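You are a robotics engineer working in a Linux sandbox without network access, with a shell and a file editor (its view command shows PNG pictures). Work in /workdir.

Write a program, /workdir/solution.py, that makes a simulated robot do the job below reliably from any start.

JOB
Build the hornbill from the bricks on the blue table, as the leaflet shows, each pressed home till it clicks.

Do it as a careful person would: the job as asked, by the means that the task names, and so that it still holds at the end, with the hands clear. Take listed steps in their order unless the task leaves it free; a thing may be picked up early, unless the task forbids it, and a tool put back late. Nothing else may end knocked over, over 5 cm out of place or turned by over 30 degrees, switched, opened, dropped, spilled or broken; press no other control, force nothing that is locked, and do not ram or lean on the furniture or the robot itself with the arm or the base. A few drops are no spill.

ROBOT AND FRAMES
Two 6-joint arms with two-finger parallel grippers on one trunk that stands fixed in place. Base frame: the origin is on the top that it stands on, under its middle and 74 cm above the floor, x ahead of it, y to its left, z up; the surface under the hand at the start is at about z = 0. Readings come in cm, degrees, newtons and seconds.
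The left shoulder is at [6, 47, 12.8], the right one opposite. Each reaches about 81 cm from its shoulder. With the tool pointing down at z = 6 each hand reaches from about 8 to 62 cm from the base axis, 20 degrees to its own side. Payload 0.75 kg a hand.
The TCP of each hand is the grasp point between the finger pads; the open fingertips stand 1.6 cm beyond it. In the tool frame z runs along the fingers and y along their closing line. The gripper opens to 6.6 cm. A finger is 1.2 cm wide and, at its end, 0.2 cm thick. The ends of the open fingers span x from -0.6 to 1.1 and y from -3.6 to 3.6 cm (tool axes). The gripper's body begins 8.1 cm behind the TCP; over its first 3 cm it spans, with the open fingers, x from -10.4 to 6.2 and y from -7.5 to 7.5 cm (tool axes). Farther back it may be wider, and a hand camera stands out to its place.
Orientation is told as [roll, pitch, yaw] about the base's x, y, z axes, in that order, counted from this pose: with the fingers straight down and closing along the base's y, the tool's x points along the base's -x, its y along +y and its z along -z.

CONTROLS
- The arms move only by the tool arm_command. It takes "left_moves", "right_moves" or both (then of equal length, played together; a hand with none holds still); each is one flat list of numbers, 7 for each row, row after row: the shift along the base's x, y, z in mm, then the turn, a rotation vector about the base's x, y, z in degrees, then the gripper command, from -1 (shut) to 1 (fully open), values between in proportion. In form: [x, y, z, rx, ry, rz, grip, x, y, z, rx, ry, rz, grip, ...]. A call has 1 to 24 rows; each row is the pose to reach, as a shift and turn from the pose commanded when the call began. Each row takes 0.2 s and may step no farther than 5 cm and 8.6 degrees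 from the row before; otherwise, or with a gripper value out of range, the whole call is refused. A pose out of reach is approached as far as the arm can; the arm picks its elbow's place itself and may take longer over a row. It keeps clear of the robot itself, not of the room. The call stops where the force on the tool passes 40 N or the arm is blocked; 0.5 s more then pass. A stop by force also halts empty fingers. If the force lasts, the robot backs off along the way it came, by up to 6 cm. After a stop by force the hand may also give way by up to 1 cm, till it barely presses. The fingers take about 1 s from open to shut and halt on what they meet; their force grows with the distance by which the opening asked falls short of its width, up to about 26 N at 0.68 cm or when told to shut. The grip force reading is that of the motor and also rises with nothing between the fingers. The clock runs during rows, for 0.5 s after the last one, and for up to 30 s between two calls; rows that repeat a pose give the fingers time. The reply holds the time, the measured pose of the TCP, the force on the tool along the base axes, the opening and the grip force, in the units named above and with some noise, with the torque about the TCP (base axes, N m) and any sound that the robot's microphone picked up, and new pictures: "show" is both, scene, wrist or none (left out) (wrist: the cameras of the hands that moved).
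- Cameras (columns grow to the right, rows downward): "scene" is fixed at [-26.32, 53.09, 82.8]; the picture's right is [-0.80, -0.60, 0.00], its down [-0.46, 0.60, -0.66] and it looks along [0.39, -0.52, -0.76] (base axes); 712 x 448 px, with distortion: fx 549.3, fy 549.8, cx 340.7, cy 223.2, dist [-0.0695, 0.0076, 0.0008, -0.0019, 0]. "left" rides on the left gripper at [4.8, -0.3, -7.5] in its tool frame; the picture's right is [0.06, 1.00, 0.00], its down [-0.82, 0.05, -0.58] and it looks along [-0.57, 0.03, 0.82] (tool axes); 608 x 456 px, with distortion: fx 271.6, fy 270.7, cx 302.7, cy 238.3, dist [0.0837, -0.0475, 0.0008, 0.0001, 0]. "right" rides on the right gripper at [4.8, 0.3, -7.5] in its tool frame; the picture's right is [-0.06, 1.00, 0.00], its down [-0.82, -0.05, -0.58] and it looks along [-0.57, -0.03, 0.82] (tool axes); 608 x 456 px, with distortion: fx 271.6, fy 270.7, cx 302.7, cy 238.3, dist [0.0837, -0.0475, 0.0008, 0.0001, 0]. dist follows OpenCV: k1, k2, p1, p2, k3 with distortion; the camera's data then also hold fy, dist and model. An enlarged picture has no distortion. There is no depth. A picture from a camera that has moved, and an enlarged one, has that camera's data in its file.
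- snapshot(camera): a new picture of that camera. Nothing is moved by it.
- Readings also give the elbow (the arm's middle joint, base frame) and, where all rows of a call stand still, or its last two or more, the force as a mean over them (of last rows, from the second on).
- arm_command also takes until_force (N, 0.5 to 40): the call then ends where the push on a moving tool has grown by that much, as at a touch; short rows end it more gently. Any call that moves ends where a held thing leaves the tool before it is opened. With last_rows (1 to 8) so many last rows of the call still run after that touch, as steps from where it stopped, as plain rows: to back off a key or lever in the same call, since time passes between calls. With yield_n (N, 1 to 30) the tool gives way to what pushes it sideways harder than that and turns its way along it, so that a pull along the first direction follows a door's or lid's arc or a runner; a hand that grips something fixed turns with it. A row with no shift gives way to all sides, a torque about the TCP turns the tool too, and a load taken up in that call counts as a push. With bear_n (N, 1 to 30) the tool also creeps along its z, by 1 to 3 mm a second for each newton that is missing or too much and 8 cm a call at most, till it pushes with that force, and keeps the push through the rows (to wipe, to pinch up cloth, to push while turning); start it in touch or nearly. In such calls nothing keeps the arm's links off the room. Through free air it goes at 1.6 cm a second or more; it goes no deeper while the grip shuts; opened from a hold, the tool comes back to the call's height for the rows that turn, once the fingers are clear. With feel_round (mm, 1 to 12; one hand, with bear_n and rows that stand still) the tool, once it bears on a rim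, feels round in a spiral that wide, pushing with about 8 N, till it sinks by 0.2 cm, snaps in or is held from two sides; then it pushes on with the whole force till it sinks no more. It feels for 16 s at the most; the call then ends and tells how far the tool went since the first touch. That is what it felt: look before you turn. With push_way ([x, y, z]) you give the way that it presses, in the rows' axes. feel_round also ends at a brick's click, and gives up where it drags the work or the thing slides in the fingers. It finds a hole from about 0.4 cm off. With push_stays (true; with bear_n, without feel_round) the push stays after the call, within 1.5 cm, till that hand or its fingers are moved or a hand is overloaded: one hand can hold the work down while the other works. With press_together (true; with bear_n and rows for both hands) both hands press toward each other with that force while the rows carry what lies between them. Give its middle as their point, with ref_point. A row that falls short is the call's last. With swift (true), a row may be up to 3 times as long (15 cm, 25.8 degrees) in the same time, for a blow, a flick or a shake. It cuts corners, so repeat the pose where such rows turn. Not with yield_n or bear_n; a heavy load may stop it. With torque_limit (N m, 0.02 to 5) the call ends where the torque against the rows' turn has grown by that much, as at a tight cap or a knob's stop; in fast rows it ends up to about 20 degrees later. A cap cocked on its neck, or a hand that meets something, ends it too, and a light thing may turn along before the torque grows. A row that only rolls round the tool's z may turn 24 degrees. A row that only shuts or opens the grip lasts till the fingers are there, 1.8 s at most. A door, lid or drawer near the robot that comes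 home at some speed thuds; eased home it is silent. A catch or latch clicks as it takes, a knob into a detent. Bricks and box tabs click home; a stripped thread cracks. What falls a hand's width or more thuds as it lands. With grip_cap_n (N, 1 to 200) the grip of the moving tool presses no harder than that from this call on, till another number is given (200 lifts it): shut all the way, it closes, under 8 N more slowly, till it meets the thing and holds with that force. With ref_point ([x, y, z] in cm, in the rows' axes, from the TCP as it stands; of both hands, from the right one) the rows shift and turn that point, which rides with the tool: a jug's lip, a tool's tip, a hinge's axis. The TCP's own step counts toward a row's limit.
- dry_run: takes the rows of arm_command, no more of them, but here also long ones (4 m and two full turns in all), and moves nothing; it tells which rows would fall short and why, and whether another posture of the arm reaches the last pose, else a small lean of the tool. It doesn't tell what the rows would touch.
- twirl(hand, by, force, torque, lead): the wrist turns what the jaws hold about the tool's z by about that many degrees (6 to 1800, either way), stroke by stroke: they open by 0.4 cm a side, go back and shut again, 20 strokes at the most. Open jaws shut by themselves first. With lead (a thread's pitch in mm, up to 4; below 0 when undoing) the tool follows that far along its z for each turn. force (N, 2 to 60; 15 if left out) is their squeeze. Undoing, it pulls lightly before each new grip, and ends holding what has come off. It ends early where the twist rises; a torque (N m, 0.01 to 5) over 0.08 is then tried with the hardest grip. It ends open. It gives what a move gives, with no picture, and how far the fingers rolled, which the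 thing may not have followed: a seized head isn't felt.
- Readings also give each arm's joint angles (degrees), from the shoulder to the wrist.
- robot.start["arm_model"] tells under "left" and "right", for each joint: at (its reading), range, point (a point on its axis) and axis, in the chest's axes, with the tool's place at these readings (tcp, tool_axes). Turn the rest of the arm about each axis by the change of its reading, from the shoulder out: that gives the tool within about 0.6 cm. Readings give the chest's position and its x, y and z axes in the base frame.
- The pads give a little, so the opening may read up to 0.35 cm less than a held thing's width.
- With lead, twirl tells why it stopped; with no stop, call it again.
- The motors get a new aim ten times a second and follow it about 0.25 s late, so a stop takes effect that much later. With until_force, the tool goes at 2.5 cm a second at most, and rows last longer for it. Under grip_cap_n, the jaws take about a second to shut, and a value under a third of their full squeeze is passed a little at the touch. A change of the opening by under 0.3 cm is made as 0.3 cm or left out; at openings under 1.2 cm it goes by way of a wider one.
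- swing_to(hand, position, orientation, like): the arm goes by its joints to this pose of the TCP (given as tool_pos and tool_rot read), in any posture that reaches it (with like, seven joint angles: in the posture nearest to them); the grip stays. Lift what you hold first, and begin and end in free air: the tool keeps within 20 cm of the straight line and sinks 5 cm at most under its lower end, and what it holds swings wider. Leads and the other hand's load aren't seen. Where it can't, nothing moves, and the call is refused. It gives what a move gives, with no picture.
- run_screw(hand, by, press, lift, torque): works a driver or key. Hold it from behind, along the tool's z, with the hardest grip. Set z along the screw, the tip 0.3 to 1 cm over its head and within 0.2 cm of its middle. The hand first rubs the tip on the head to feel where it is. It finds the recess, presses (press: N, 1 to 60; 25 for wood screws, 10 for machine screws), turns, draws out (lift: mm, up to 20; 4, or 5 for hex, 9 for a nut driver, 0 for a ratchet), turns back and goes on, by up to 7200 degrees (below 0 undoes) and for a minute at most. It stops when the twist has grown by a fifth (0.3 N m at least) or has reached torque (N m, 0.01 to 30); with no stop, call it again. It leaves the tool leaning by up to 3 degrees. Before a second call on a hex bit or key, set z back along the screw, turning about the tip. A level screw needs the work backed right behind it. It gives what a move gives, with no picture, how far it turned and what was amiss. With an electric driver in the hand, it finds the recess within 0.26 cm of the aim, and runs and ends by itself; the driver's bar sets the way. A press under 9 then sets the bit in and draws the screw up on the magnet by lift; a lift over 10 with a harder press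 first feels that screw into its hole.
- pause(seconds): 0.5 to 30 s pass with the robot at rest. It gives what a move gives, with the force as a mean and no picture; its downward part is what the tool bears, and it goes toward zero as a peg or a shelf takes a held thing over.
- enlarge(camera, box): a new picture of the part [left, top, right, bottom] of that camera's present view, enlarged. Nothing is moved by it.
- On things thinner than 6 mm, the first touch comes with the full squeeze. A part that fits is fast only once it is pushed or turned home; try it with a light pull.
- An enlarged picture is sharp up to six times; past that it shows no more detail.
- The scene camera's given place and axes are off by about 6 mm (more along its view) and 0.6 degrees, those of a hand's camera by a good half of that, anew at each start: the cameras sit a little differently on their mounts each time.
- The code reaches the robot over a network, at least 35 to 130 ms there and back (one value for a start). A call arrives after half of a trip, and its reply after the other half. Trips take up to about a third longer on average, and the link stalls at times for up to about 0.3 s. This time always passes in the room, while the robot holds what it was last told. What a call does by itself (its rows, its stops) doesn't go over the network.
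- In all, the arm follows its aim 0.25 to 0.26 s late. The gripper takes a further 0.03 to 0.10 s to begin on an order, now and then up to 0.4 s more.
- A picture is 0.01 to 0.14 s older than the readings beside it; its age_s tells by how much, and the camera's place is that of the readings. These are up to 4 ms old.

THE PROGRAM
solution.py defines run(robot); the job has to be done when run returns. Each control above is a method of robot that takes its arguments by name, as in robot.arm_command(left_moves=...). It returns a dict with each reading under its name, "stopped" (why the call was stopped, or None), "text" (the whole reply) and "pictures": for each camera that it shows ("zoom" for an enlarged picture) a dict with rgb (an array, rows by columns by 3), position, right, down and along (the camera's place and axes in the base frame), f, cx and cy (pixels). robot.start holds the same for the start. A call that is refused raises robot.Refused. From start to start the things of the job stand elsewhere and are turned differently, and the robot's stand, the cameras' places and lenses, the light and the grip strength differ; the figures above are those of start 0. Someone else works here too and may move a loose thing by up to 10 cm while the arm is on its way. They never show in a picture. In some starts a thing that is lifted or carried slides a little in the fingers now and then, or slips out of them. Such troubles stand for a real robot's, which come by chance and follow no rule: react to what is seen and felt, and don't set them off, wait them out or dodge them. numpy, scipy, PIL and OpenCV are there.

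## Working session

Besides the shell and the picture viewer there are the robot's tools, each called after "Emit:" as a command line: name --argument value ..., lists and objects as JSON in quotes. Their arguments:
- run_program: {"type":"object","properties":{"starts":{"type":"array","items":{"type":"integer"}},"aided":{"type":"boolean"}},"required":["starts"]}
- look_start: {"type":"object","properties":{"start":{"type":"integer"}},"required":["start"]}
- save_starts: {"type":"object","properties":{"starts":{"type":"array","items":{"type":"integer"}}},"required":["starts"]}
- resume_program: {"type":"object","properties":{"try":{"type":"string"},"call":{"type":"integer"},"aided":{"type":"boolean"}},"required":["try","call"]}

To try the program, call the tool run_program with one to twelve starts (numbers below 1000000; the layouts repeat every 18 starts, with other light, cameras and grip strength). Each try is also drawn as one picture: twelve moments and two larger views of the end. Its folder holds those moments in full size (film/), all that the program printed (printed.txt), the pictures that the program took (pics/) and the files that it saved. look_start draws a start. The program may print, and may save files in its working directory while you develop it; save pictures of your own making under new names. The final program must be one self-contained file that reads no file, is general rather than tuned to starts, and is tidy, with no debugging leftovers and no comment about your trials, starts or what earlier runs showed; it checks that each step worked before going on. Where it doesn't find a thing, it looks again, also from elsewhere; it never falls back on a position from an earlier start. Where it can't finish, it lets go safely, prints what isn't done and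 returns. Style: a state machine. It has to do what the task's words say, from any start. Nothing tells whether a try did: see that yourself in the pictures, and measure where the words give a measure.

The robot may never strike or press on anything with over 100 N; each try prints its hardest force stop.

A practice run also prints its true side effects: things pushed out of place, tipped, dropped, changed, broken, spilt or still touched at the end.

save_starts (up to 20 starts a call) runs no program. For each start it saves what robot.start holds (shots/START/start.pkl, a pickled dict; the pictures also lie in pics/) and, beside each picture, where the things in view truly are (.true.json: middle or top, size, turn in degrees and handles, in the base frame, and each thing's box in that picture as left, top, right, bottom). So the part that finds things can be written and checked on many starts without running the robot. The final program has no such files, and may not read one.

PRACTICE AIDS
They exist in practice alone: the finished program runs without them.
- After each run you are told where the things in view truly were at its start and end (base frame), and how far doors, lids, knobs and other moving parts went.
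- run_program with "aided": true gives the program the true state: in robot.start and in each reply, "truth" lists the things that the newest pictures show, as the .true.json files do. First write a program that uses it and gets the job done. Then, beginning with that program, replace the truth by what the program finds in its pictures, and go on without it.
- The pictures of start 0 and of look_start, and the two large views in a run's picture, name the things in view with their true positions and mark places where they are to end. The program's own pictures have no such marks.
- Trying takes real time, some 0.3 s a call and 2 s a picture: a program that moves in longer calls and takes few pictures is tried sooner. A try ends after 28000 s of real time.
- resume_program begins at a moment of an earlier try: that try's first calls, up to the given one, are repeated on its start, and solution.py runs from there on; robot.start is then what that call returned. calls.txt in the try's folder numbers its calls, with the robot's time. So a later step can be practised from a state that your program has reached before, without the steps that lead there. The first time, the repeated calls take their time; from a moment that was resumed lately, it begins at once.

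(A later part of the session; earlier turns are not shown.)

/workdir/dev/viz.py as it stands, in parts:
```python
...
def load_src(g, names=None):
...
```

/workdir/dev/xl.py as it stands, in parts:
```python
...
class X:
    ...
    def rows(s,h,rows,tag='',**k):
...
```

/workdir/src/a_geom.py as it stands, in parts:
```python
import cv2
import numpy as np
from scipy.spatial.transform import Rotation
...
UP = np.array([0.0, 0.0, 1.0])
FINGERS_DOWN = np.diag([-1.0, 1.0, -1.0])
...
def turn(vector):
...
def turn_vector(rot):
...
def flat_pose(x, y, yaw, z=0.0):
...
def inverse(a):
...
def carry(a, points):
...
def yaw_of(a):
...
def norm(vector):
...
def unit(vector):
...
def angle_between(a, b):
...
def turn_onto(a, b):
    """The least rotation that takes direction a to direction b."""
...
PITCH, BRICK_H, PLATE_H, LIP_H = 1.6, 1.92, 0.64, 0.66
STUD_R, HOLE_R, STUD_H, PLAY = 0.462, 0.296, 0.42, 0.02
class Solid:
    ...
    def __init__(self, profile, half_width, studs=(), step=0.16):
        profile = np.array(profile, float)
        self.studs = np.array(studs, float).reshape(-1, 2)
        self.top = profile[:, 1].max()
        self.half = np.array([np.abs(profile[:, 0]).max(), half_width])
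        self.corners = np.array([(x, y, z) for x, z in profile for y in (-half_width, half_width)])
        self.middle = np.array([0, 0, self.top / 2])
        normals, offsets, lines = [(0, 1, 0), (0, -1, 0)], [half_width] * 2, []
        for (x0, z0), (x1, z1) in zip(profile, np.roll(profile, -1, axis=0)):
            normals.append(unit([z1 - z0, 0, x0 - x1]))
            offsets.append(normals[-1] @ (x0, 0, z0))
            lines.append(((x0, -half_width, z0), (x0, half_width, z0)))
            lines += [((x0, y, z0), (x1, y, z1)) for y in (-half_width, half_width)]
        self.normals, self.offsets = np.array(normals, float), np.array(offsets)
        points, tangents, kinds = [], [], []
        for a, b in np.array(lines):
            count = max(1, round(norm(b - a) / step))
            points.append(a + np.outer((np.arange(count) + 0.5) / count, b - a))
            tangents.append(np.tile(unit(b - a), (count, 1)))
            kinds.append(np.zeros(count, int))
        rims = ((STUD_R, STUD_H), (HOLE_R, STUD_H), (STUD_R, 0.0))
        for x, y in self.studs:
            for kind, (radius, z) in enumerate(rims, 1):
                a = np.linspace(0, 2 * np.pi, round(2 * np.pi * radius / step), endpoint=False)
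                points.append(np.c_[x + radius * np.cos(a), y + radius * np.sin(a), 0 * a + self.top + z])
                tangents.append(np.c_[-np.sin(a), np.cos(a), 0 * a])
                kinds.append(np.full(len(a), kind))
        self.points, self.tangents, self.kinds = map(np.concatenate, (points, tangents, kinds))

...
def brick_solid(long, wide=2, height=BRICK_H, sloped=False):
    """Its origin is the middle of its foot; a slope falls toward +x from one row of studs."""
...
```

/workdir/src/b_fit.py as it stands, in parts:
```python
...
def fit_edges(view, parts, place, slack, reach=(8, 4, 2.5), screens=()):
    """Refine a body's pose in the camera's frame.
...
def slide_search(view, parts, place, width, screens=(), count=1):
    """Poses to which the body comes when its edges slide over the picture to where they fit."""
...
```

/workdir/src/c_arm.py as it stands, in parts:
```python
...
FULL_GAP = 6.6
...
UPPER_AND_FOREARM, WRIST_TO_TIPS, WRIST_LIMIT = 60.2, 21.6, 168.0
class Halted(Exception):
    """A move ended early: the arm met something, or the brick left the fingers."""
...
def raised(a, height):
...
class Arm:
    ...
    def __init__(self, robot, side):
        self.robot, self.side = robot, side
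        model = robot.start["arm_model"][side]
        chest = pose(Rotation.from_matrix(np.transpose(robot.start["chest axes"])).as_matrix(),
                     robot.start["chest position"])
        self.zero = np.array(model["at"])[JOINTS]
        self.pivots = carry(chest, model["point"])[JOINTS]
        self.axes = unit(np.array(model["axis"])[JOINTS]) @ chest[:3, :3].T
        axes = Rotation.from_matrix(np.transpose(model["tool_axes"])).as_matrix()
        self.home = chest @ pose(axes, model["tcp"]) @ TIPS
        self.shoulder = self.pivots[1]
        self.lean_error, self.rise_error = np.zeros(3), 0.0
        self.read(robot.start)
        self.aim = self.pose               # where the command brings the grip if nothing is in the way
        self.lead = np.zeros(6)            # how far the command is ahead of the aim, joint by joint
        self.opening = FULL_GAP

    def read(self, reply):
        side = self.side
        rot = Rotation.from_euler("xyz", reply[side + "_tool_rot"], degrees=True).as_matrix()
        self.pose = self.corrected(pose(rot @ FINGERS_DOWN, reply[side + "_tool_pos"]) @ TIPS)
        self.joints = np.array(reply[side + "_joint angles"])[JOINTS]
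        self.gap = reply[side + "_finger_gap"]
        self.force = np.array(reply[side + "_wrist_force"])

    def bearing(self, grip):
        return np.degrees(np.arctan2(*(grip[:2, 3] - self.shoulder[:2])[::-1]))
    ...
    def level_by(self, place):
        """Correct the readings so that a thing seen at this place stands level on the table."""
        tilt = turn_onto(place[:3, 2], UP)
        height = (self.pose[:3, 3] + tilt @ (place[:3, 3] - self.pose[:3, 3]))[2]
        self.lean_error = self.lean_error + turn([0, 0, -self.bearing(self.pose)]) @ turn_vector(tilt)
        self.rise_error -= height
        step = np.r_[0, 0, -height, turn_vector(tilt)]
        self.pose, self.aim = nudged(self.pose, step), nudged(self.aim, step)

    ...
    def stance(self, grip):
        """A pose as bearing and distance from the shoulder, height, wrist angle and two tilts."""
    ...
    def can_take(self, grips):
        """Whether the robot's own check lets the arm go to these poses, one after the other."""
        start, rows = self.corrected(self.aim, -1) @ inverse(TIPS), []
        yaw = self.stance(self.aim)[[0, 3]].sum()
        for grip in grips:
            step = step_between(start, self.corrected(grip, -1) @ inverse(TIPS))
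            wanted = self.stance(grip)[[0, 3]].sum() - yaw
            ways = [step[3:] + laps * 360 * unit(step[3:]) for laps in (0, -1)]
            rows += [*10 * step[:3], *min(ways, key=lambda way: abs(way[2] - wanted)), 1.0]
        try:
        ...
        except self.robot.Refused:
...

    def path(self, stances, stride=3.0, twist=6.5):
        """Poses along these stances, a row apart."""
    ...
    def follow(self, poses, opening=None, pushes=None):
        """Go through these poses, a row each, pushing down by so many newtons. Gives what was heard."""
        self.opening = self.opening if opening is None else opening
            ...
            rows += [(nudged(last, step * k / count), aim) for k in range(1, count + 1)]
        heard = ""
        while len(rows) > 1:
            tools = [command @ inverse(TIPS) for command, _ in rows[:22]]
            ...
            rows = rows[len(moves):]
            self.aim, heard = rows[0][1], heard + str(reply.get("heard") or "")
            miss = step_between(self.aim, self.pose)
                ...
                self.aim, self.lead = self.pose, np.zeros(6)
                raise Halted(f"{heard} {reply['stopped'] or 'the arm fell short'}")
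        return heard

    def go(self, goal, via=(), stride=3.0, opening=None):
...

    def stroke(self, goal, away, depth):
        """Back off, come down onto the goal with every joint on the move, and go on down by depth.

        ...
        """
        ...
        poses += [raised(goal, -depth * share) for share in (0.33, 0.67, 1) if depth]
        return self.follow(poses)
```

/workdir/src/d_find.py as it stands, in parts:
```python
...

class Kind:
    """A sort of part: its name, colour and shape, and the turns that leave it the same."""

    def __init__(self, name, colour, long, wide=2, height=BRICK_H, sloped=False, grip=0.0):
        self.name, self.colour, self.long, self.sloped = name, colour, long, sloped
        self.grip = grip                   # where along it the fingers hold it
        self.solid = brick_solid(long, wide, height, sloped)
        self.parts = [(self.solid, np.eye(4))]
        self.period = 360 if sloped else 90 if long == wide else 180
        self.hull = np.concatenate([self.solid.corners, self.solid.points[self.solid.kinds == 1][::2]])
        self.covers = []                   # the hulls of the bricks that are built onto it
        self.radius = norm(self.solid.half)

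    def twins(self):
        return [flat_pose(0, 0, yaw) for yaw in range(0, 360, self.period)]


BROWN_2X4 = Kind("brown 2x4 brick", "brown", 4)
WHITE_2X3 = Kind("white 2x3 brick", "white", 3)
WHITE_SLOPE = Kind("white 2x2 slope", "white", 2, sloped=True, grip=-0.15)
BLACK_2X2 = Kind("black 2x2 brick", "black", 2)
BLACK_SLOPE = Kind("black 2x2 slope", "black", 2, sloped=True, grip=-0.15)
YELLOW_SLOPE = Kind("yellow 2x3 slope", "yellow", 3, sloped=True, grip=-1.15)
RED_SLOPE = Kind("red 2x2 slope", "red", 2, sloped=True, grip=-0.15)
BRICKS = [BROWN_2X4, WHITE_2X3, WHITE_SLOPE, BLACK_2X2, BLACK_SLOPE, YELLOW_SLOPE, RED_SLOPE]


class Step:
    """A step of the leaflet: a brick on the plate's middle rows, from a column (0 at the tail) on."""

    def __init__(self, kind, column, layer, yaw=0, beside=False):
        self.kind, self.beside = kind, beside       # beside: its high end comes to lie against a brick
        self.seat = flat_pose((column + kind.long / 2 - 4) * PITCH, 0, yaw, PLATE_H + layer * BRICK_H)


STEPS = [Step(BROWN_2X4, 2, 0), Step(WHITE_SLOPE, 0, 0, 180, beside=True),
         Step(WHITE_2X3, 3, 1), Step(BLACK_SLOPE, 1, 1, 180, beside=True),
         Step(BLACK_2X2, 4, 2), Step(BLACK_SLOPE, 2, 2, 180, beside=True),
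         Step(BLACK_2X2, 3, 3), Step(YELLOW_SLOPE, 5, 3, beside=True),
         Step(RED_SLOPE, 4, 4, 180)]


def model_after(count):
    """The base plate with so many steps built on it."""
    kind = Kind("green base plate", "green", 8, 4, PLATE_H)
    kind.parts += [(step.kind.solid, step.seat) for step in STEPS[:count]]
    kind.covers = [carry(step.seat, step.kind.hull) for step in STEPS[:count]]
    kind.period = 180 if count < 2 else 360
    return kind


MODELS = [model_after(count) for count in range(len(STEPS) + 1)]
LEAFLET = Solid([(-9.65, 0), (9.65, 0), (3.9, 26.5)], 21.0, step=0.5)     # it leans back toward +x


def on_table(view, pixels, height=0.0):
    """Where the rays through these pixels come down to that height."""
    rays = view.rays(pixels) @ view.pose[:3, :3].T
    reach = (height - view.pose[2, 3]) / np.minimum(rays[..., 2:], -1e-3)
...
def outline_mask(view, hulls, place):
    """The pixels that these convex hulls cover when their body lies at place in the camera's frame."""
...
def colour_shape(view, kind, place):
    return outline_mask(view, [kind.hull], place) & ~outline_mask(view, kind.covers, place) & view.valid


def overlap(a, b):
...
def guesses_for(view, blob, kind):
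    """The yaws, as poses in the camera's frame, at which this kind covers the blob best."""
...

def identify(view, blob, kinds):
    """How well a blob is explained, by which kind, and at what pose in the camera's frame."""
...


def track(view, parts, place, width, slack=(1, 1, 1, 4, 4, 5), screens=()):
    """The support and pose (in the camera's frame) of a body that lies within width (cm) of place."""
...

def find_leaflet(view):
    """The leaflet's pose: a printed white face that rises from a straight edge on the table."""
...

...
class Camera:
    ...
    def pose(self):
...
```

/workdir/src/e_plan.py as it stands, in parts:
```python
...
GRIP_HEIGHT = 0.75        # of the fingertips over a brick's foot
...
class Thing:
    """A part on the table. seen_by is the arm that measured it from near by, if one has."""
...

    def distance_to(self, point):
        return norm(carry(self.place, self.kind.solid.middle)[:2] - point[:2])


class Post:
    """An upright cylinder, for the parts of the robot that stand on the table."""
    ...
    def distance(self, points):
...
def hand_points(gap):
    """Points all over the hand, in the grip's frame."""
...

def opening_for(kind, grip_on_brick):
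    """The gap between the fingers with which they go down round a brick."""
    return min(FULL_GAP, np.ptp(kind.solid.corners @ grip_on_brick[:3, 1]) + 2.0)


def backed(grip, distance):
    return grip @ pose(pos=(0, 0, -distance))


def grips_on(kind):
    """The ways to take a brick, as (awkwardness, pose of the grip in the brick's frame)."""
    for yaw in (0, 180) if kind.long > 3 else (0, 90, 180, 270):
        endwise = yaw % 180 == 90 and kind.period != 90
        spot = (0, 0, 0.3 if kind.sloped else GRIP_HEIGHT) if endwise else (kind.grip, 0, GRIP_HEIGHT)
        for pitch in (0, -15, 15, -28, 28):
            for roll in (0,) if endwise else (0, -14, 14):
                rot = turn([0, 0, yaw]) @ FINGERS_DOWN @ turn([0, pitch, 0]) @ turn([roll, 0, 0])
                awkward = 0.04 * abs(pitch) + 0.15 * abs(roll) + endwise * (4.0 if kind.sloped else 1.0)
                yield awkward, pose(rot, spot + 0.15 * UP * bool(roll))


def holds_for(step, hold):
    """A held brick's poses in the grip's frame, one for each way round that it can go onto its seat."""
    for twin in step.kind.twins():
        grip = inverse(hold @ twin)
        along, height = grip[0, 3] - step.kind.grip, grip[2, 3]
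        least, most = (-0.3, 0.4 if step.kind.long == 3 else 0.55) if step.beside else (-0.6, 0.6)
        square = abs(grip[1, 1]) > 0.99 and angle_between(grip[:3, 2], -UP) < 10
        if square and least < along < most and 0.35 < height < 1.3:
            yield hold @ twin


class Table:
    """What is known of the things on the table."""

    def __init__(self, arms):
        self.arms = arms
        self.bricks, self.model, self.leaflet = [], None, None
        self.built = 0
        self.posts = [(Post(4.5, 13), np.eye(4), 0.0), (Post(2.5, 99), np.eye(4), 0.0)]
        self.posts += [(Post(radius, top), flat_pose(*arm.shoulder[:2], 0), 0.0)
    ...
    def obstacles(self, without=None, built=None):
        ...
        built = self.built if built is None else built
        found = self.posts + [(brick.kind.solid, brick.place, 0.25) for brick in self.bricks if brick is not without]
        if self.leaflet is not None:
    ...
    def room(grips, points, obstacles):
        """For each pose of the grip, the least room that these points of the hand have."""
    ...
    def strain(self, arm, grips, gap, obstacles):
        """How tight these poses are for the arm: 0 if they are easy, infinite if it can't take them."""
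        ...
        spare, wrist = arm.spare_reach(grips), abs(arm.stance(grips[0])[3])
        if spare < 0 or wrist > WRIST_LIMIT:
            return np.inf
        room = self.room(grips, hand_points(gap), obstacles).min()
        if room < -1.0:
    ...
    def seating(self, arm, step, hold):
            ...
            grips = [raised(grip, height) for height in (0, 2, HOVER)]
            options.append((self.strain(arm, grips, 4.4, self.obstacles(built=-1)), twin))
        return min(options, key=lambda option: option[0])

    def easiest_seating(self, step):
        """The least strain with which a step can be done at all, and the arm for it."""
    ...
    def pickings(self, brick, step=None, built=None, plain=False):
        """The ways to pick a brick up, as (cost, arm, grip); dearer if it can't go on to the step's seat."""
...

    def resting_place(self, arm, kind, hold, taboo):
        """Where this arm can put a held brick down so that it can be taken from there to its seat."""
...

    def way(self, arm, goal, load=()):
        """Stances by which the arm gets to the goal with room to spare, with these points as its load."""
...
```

View /workdir/v/a.png

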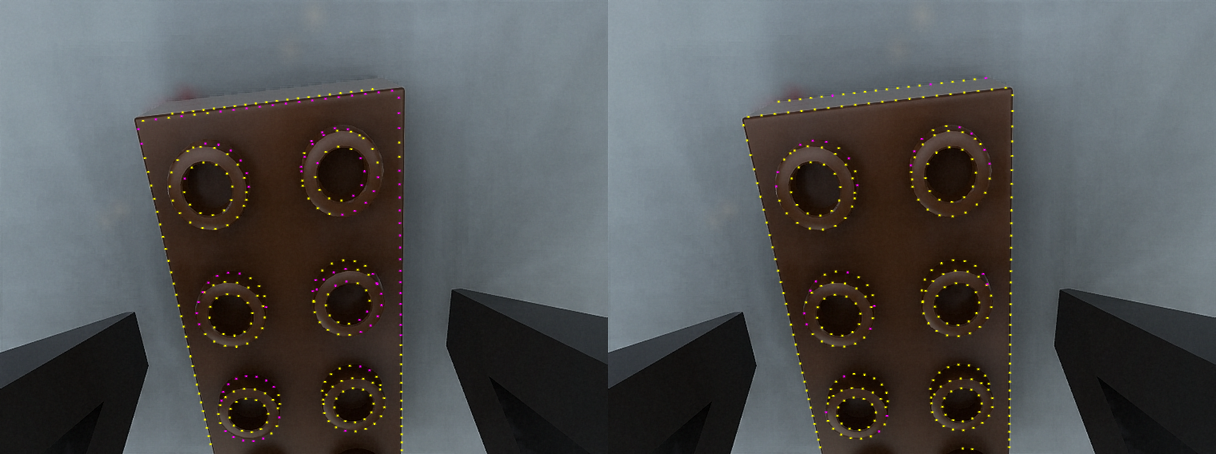

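```bash
cd /workdir && cat > dev/ed.py <<'E'
def sub(f,a,b,c=1):
    f='/workdir/src/'+f if '/' not in f else f
    s=open(f).read(); assert s.count(a)>=1,(f,a); open(f,'w').write(s.replace(a,b) if c==0 else s.replace(a,b,c))
def block(f,a,b,new):
    """replace from the text a up to (not including) the text b"""
    f='/workdir/src/'+f if '/' not in f else f
    s=open(f).read(); i=s.index(a); j=len(s) if b is None else s.index(b,i+1); open(f,'w').write(s[:i]+new+s[j:])
E
python - <<'E'
import sys; sys.path.insert(0,'dev')
from ed import *
sub('a_geom.py','import cv2\n','import copy\nfrom functools import cache\n\nimport cv2\n')
sub('a_geom.py','''        self.middle = np.array([0, 0, self.top / 2])
''','')
# ---- arm
sub('c_arm.py','''        self.lean_error, self.rise_error = np.zeros(3), 0.0
''','''        self.lean_error, self.rise_error, self.levelled = np.zeros(3), 0.0, False
        self.heard = ""
''')
sub('c_arm.py','''        self.force = np.array(reply[side + "_wrist_force"])
''','''        self.force = np.array(reply[side + "_wrist_force"])
        self.heard += str(reply.get("heard") or "")
''')
sub('c_arm.py','''        self.lean_error = self.lean_error + turn(''','''        if self.levelled and (norm(turn_vector(tilt)) > 4 or abs(height) > 0.8):
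            return
        self.levelled = True
        self.lean_error = self.lean_error + turn(''')
sub('c_arm.py','''"""Correct the readings so that a thing seen at this place stands level on the table."""''','''"""Correct the readings so that a thing seen at this place stands level on the table, if it may."""''')
sub('c_arm.py','key=lambda way: abs(way[2] - wanted))','key=lambda way: norm(way - wanted * UP))')
sub('c_arm.py','pushing down by so many newtons. Gives what was heard."""','pushing down by so many newtons."""')
sub('c_arm.py','''        heard = ""
        while len(rows)''','''        while len(rows)''')
sub('c_arm.py','''self.aim, heard = rows[0][1], heard + str(reply.get("heard") or "")''','self.aim = rows[0][1]')
sub('c_arm.py','''raise Halted(f"{heard} {reply['stopped'] or 'the arm fell short'}")
        return heard
''','''raise Halted(reply["stopped"] or "the arm fell short")
''')
sub('c_arm.py','        return self.follow(poses)','        self.follow(poses)')
sub('c_arm.py','''    def stroke(self, goal, away, depth):''','''    def stroke(self, goal, away=np.zeros(3), depth=0.0):''')
# ---- find
block('d_find.py','class Kind:','BROWN_2X4 =','''class Kind:
    """A sort of part as it lies on the table: its name, colour and shape, and the turns that leave it the same."""

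    def __init__(self, name, colour, long, wide=2, height=BRICK_H, sloped=False, grip=0.0):
        self.name, self.colour, self.long, self.sloped = name, colour, long, sloped
        self.grip = grip                   # where along it the fingers hold it
        self.solid = brick_solid(long, wide, height, sloped)
        self.period = 360 if sloped else 90 if long == wide else 180
        self.upright, self.rest = self, np.eye(4)      # for a tipped brick: what it is, and how it lies
        self.parts = [(self.solid, self.rest)]
        self.hull = np.concatenate([self.solid.corners, self.solid.points[self.solid.kinds == 1][::2]])
        self.middle = np.array([0, 0, height / 2])
        self.radius = norm(self.solid.half)
        self.steps = []                    # for the base plate: what is built onto it

    def twins(self):
        return [flat_pose(0, 0, yaw) for yaw in range(0, 360, self.period)]

    @cache
    def tipped(self):
        """The kinds that this brick becomes when it lies on a side, on an end or on its top."""
        fall = np.arctan2(BRICK_H + STUD_H - LIP_H, self.solid.half[0] - self.solid.studs[0, 0] - STUD_R)
        tips = [(0, -90, 0), (0, 180 - np.degrees(fall) * self.sloped, 0)]
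        tips += {90: [], 180: [(90, 0, 0)], 360: [(90, 0, 0), (-90, 0, 0)]}[self.period]
        kinds = []
        for tip in tips:
            kind, hull = copy.copy(self), self.hull @ turn(tip).T
            kind.middle = np.ptp(hull, axis=0) / 2 * UP
            kind.rest = pose(turn(tip), kind.middle - (hull.min(0) + hull.max(0)) / 2)
            kind.parts, kind.hull = [(self.solid, kind.rest)], carry(kind.rest, self.hull)
            kind.period = self.period if tip[1] == 180 else 360
            kinds.append(kind)
        return kinds


''')
block('d_find.py','class Step:','LEAFLET =','''class Step:
    """A step of the leaflet: a brick on the plate's middle rows, from a column (0 at the tail) on.

    The hand's camera sees most of the seat from the seat's -x side. beside: that end of the brick
    comes to lie against another one.
    """

    def __init__(self, kind, column, layer, yaw=0, beside=False):
        self.kind, self.beside = kind, beside
        self.seat = flat_pose((column + kind.long / 2 - 4) * PITCH, 0, yaw, PLATE_H + layer * BRICK_H)
        self.hull = carry(self.seat, kind.hull)


STEPS = [Step(BROWN_2X4, 2, 0), Step(WHITE_SLOPE, 0, 0, 180, beside=True),
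         Step(WHITE_2X3, 3, 1), Step(BLACK_SLOPE, 1, 1, 180, beside=True),
         Step(BLACK_2X2, 4, 2), Step(BLACK_SLOPE, 2, 2, 180, beside=True),
         Step(BLACK_2X2, 3, 3, 180), Step(YELLOW_SLOPE, 5, 3, beside=True),
         Step(RED_SLOPE, 4, 4, 180)]


def model_after(count):
    """The base plate with so many steps built on it."""
    kind = Kind("green base plate", "green", 8, 4, PLATE_H)
    kind.steps = STEPS[:count]
    kind.parts += [(step.kind.solid, step.seat) for step in kind.steps]
    kind.period = 180 if count < 2 else 360
    return kind


MODELS = [model_after(count) for count in range(len(STEPS) + 1)]
''')
sub('d_find.py','~outline_mask(view, kind.covers, place)','~outline_mask(view, [step.hull for step in kind.steps], place)')
block('d_find.py','def identify(','def find_leaflet(','''def track(view, parts, place, width, slack=(0.6, 0.6, 0.6, 2, 2, 4), screens=()):
    """The support and pose (in the camera's frame) of a body that lies within width (cm) of place."""
    slid = slide_search(view, parts, place, width * view.f[0] / place[2, 3], screens, count=3)
    results = []
    for start, reach in [(place, (5, 3, 2, 2))] + [(start, (12, 8, 6, 4, 2.5, 2)) for _, start in [(0, place)] + slid]:
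        found, support = fit_edges(view, parts, start, slack, reach, screens)
        results.append((support.mean() - 0.04 * norm(found[:3, 3] - place[:3, 3]), support.mean(), found))
    return max(results, key=lambda result: result[0])[1:]


def identify(view, blob, kinds, hunches=()):
    """How well a blob is explained, by which kind, and at what pose in the camera's frame.

    hunches lists (kind, pose) to be tried besides what the blob's outline suggests.
    """
    def judged(kind, place, support):
        return support * overlap(blob.mask, colour_shape(view, kind, place)) ** 0.5, kind, place

    guesses = sorted((guess for kind in kinds for guess in guesses_for(view, blob, kind)), key=lambda g: -g[0])
    results = []
    for _, kind, place in guesses[:5 + 2 * len(kinds)]:
        reach = np.geomspace(max(3.0, 0.35 * view.f[0] / place[2, 3]), 2.0, 6)
        place, support = fit_edges(view, kind.parts, place, (1.5, 1.5, 1.5, 3, 3, 10), reach)
        results.append(judged(kind, place, support.mean()))
    results.sort(key=lambda result: -result[0])
    if results[0][0] < 0.75:
        for kind, place in [*hunches, *(result[1:] for result in results[:2])]:
            support, place = track(view, kind.parts, place, 0.4 * kind.radius, (1.5, 1.5, 1.5, 3, 3, 6))
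            results.append(judged(kind, place, support))
    return max(results, key=lambda result: result[0])


''')
# ---- plan
block('e_plan.py','    def distance_to(','class Post','''    def distance_to(self, point):
        return norm(self.place[:2, 3] - point[:2])


''')
block('e_plan.py','def opening_for(','class Table:','''def opening_for(kind, grip_on_brick):
    """The gap between the fingers with which they go down round a brick."""
    return min(FULL_GAP, np.ptp(kind.hull @ grip_on_brick[:3, 1]) + 2.0)


def backed(grip, distance):
    return grip @ pose(pos=(0, 0, -distance))


def hand_turn(yaw, pitch=0, roll=0):
    """The hand's axes; a pitch above zero lowers its camera."""
    return turn([0, 0, yaw]) @ FINGERS_DOWN @ turn([0, -pitch, 0]) @ turn([roll, 0, 0])


def squared(kind, hold):
    """The pose that a brick takes as the fingers shut on it: square to them and in their middle."""
    axes = (hold @ kind.rest)[:3, :3]
    across = axes[:, np.argmax(np.abs(axes[1]))]
    hold = pose(turn_onto(across * np.sign(across[1]), (0, 1, 0))) @ hold
    span = carry(hold, kind.hull)[:, 1]
    return pose(pos=(0, -(span.min() + span.max()) / 2, 0)) @ hold


def setting_down(kind, hold):
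    """How far a held brick leans when the hand pitches to right it, and the grip's pose (yaw 0) over the table.

    The long brick can't be gripped by its ends, so from its side it is first stood on one.
    """
    top = kind.rest[:3, 0 if kind.long > 3 and abs(kind.rest[2, 1]) > 0.5 else 2]
    leaning, pitch = min((angle_between(hand_turn(0, pitch) @ hold[:3, :3] @ top, UP), pitch) for pitch in range(-45, 69))
    grip = pose(hand_turn(0, pitch))
    lowest = min(carry(grip @ hold, kind.hull)[:, 2].min(), carry(grip, HAND_BODY)[:, 2].min() - 1.0)
    return leaning, raised(grip, -lowest)


@cache
def grips_on(kind):
    """The ways to take a brick, as (awkwardness, pose of the grip in the brick's frame)."""
    grips = []
    if kind.upright is not kind:           # a tipped one is taken with the hand pitched the other way
        on_side = abs(kind.rest[2, 1]) > 0.5
        across = kind.rest[:3, 1 if not on_side else 0 if kind.long < 4 else 2]
        spot = carry(kind.rest, (0, 0, 0.55)) if on_side and kind.sloped else kind.middle
        for yaw in np.degrees(np.arctan2(across[1], across[0])) + np.array([-90, 90]):
            for pitch in (-38, -25, -10, 10, 25, 38, 48):
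                grip = pose(hand_turn(yaw, pitch), spot)
                grip = backed(grip, -np.clip(spot[2] - 0.9, 0, 0.2 if on_side and kind.sloped else 0.5))
                grips.append((0.06 * setting_down(kind, inverse(grip))[0] + 0.01 * abs(pitch), grip))
        return grips
    for yaw in (0, 180) if kind.long > 3 else (0, 90, 180, 270):
        endwise = yaw % 180 == 90 and kind.period != 90
        spot = (0, 0, 0.3 if kind.sloped else GRIP_HEIGHT) if endwise else (kind.grip, 0, GRIP_HEIGHT)
        for pitch in (0, -15, 15, -28, 28):
            for roll in (0,) if endwise else (0, -14, 14):
                awkward = 0.04 * abs(pitch) + 0.15 * abs(roll) + endwise * (4.0 if kind.sloped else 1.0)
                grips.append((awkward, pose(hand_turn(yaw, pitch, roll), spot + 0.15 * UP * bool(roll))))
    return grips


def holds_for(step, hold):
    """A held brick's poses in the grip's frame, one for each way round that it can go onto its seat."""
    for twin in step.kind.twins():
        grip = inverse(hold @ twin)
        along, height = grip[0, 3] - step.kind.grip, grip[2, 3]
        least, most = (-0.4, 0.4 if step.kind.long == 3 else 0.55) if step.beside else (-0.6, 0.6)
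        square = abs(grip[1, 1]) > 0.99 and angle_between(grip[:3, 2], -UP) < 10
        if square and least < along < most and 0.35 < height < 1.3:
            yield hold @ twin


''')
sub('e_plan.py','''

def opening_for(''','''

HAND_BODY = hand_points(FULL_GAP)[hand_points(FULL_GAP)[:, 2] < -5]


def opening_for(''')
sub('e_plan.py','''[(brick.kind.solid, brick.place, 0.25) for brick in self.bricks if brick is not without]''','''[(brick.kind.solid, brick.place @ brick.kind.rest, 0.25)
                              for brick in self.bricks if brick is not without]''')
sub('e_plan.py','''        if spare < 0 or wrist > WRIST_LIMIT:
            return np.inf
''','''        outward = grips[0, :2, 2] @ unit(grips[0, :2, 3] - arm.shoulder[:2])      # this straightens the wrist
        if spare < 0 or wrist > WRIST_LIMIT or outward > 0.5 or carry(grips[0], HAND_BODY)[:, 2].min() < 0.5:
            return np.inf
''')
sub('e_plan.py','''            options.append((self.strain(arm, grips, 4.4, self.obstacles(built=-1)), twin))
''','''            poor_view = (twin[0, 0] > 0) * (5.0 if step.kind is YELLOW_SLOPE else 0 if step is STEPS[0] else 2.0)
            options.append((self.strain(arm, grips, 4.4, self.obstacles(built=-1)) + poor_view, twin))
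''')
block('e_plan.py','    def resting_place(','    def way(','''    def resting_grip(self, arm, kind, hold, taboo):
        """Where this arm can let go of a held brick so that it can be taken from there to its seat."""
        step = next(step for step in STEPS[self.built:] if step.kind is kind.upright)
        taker = self.easiest_seating(step)[1]
        spots = np.array([(x, y, 0) for x in np.arange(8, 52, 1.5) for y in np.arange(-42, 42.1, 1.5)])

        def beyond(point, distance):
            return np.linalg.norm(spots[:, :2] - point[:2], axis=1) - distance

        limits = [np.full(len(spots), 3.0 if kind.upright is kind else 6.0), beyond(np.zeros(2), 14),
                  beyond(self.model.place[:, 3], 11.5 if self.model.seen_by else 20)]
        limits += [beyond(brick.place[:, 3], 0.5 + kind.radius + brick.kind.radius) for brick in self.bricks]
        limits += [beyond(point, 4) for point in taboo]
        limits += [-beyond(other.shoulder, 57) for other in (arm, taker)]
        limits += [beyond(other.shoulder, 21) for other in self.arms]
        if self.leaflet is not None:
            limits.append(LEAFLET.distance(carry(inverse(self.leaflet), spots)) - 7)
        merit = np.min(limits, 0) - 0.02 * beyond(arm.pose[:, 3], 0) - 0.02 * beyond(self.model.place[:, 3], 0)
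        obstacles, options, low = self.obstacles(), [(np.inf, None)], setting_down(kind, hold)[1]
        for _ in range(12):
            spot = spots[np.argmax(merit)]
            merit[beyond(spot, 2.5) < 0] = -np.inf
            for yaw in range(0, 360, 20):
                grip = flat_pose(*spot[:2], yaw) @ low
                grips = [grip, raised(grip, 2.5), *(backed(grip, distance) for distance in (2, 4, 6))]
                cost = self.strain(arm, grips, opening_for(kind, inverse(hold)), obstacles)
                cost += 0.002 * abs(arm.stance(grip)[3] - arm.stance(arm.pose)[3])
                cost += 3 * max(0, 0.5 - self.room(grip[None], carry(hold, kind.hull), obstacles)[0])
                if cost < options[0][0]:
                    onward = self.pickings(standing(kind, grip @ hold), step, STEPS.index(step), plain=True)
                    options.append((cost + (onward[0][0] if onward else 9), grip))
                    options.sort(key=lambda option: option[0])
            if options[0][0] < 1.5:
                break
        note("spot cost", options[0][0])  # dev
        return options[0][1]

''')
sub('e_plan.py','''class Post:''','''def standing(kind, place):
    """The brick as it stands after it is let go at this place, if it falls onto its foot."""
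    own = place @ kind.rest
    return Thing(kind.upright, flat_pose(*own[:2, 3], yaw_of(turn_onto(own[:3, 2], UP) @ own[:3, :3])))


class Post:''')
E
cat > /tmp/t.py <<'E'
import sys; sys.path.insert(0,'dev')
from viz import *
note=lambda *a:None
load_src(globals(),'abcde')
print('camera z at pitch 50', (hand_turn(0,50)@[6,0,-7.8]))
for k in BRICKS:
    if k in (WHITE_SLOPE,RED_SLOPE): continue
    for t in k.tipped():
        g=sorted(grips_on(t),key=lambda a:a[0])
        l,low=setting_down(t,inverse(g[0][1]))
        print(k.name,turn_vector(t.rest),'h',round(2*t.middle[2],2),'open',round(opening_for(t,g[0][1]),1),'costs',np.round([a for a,_ in g[:6]],1),'tip',g[0][1][:3,3],'lean',round(l),'rel z',round(low[2,3],2),'drop',round(carry(low@inverse(g[0][1]),t.hull)[:,2].min(),2))
E
python /tmp/t.py
```

```text
camera z at pitch 50 [-9.83  0.    0.42]
brown 2x4 brick [  0. -90.   0.] h 6.36 open 5.2 costs [0.2 0.4 0.5 0.8 0.8 1.4] tip [ 0.21 -0.    2.73] lean 0 rel z 3.14 drop 2.18
brown 2x4 brick [  0. 180.   0.] h 2.34 open 5.2 costs [4.8 4.8 5.5 5.5 5.7 5.7] tip [-0.17  0.    0.96] lean 74 rel z 3.64 drop 0.36
brown 2x4 brick [90.  0.  0.] h 3.16 open 4.3 costs [0.2 0.4 0.5 0.8 0.8 1.4] tip [-0.21  0.    1.13] lean 0 rel z 3.14 drop 0.17
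white 2x3 brick [  0. -90.   0.] h 4.76 open 5.2 costs [0.2 0.4 0.5 0.8 0.8 1.4] tip [ 0.21 -0.    1.93] lean 0 rel z 3.14 drop 2.18
white 2x3 brick [  0. 180.   0.] h 2.34 open 5.2 costs [4.8 4.8 5.5 5.5 5.7 5.7] tip [-0.17  0.    0.96] lean 74 rel z 3.64 drop 1.13
white 2x3 brick [90.  0.  0.] h 3.16 open 6.6 costs [0.2 0.4 0.5 0.8 0.8 1.4] tip [-0.    0.21  1.13] lean 0 rel z 3.14 drop 2.18
black 2x2 brick [  0. -90.   0.] h 3.16 open 5.2 costs [0.2 0.4 0.5 0.8 0.8 1.4] tip [ 0.21 -0.    1.13] lean 0 rel z 3.14 drop 2.18
black 2x2 brick [  0. 180.   0.] h 2.34 open 5.2 costs [4.8 4.8 5.5 5.5 5.7 5.7] tip [-0.17  0.    0.96] lean 74 rel z 3.64 drop 1.9
black 2x2 slope [  0. -90.   0.] h 3.16 open 5.2 costs [0.2 0.4 0.5 0.8 0.8 1.4] tip [ 0.21 -0.    1.13] lean 0 rel z 3.14 drop 2.18
black 2x2 slope [  0.   138.78   0.  ] h 2.58 open 5.2 costs [2.3 3.  3.2 3.7 3.7 4.4] tip [-0.24  0.    0.98] lean 33 rel z 3.64 drop 2.25
black 2x2 slope [90.  0.  0.] h 3.16 open 5.2 costs [0.2 0.4 0.5 0.8 0.8 1.4] tip [-0.   0.7  1.4] lean 0 rel z 3.14 drop 2.68
black 2x2 slope [-90.   0.   0.] h 3.16 open 5.2 costs [0.2 0.4 0.5 0.8 0.8 1.4] tip [-0.  -0.7  1.4] lean 0 rel z 3.14 drop 2.68
yellow 2x3 slope [  0. -90.   0.] h 4.76 open 5.2 costs [0.2 0.4 0.5 0.8 0.8 1.4] tip [ 0.21 -0.    1.93] lean 0 rel z 3.14 drop 2.18
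yellow 2x3 slope [  0.   154.47   0.  ] h 2.65 open 5.2 costs [3.3 3.9 4.2 4.7 4.7 5.3] tip [-0.26  0.    0.99] lean 48 rel z 3.64 drop 1.54
yellow 2x3 slope [90.  0.  0.] h 3.16 open 6.6 costs [0.2 0.4 0.5 0.8 0.8 1.4] tip [-0.   0.7  1.4] lean 0 rel z 3.14 drop 2.68
yellow 2x3 slope [-90.   0.   0.] h 3.16 open 6.6 costs [0.2 0.4 0.5 0.8 0.8 1.4] tip [-0.  -0.7  1.4] lean 0 rel z 3.14 drop 2.68
```

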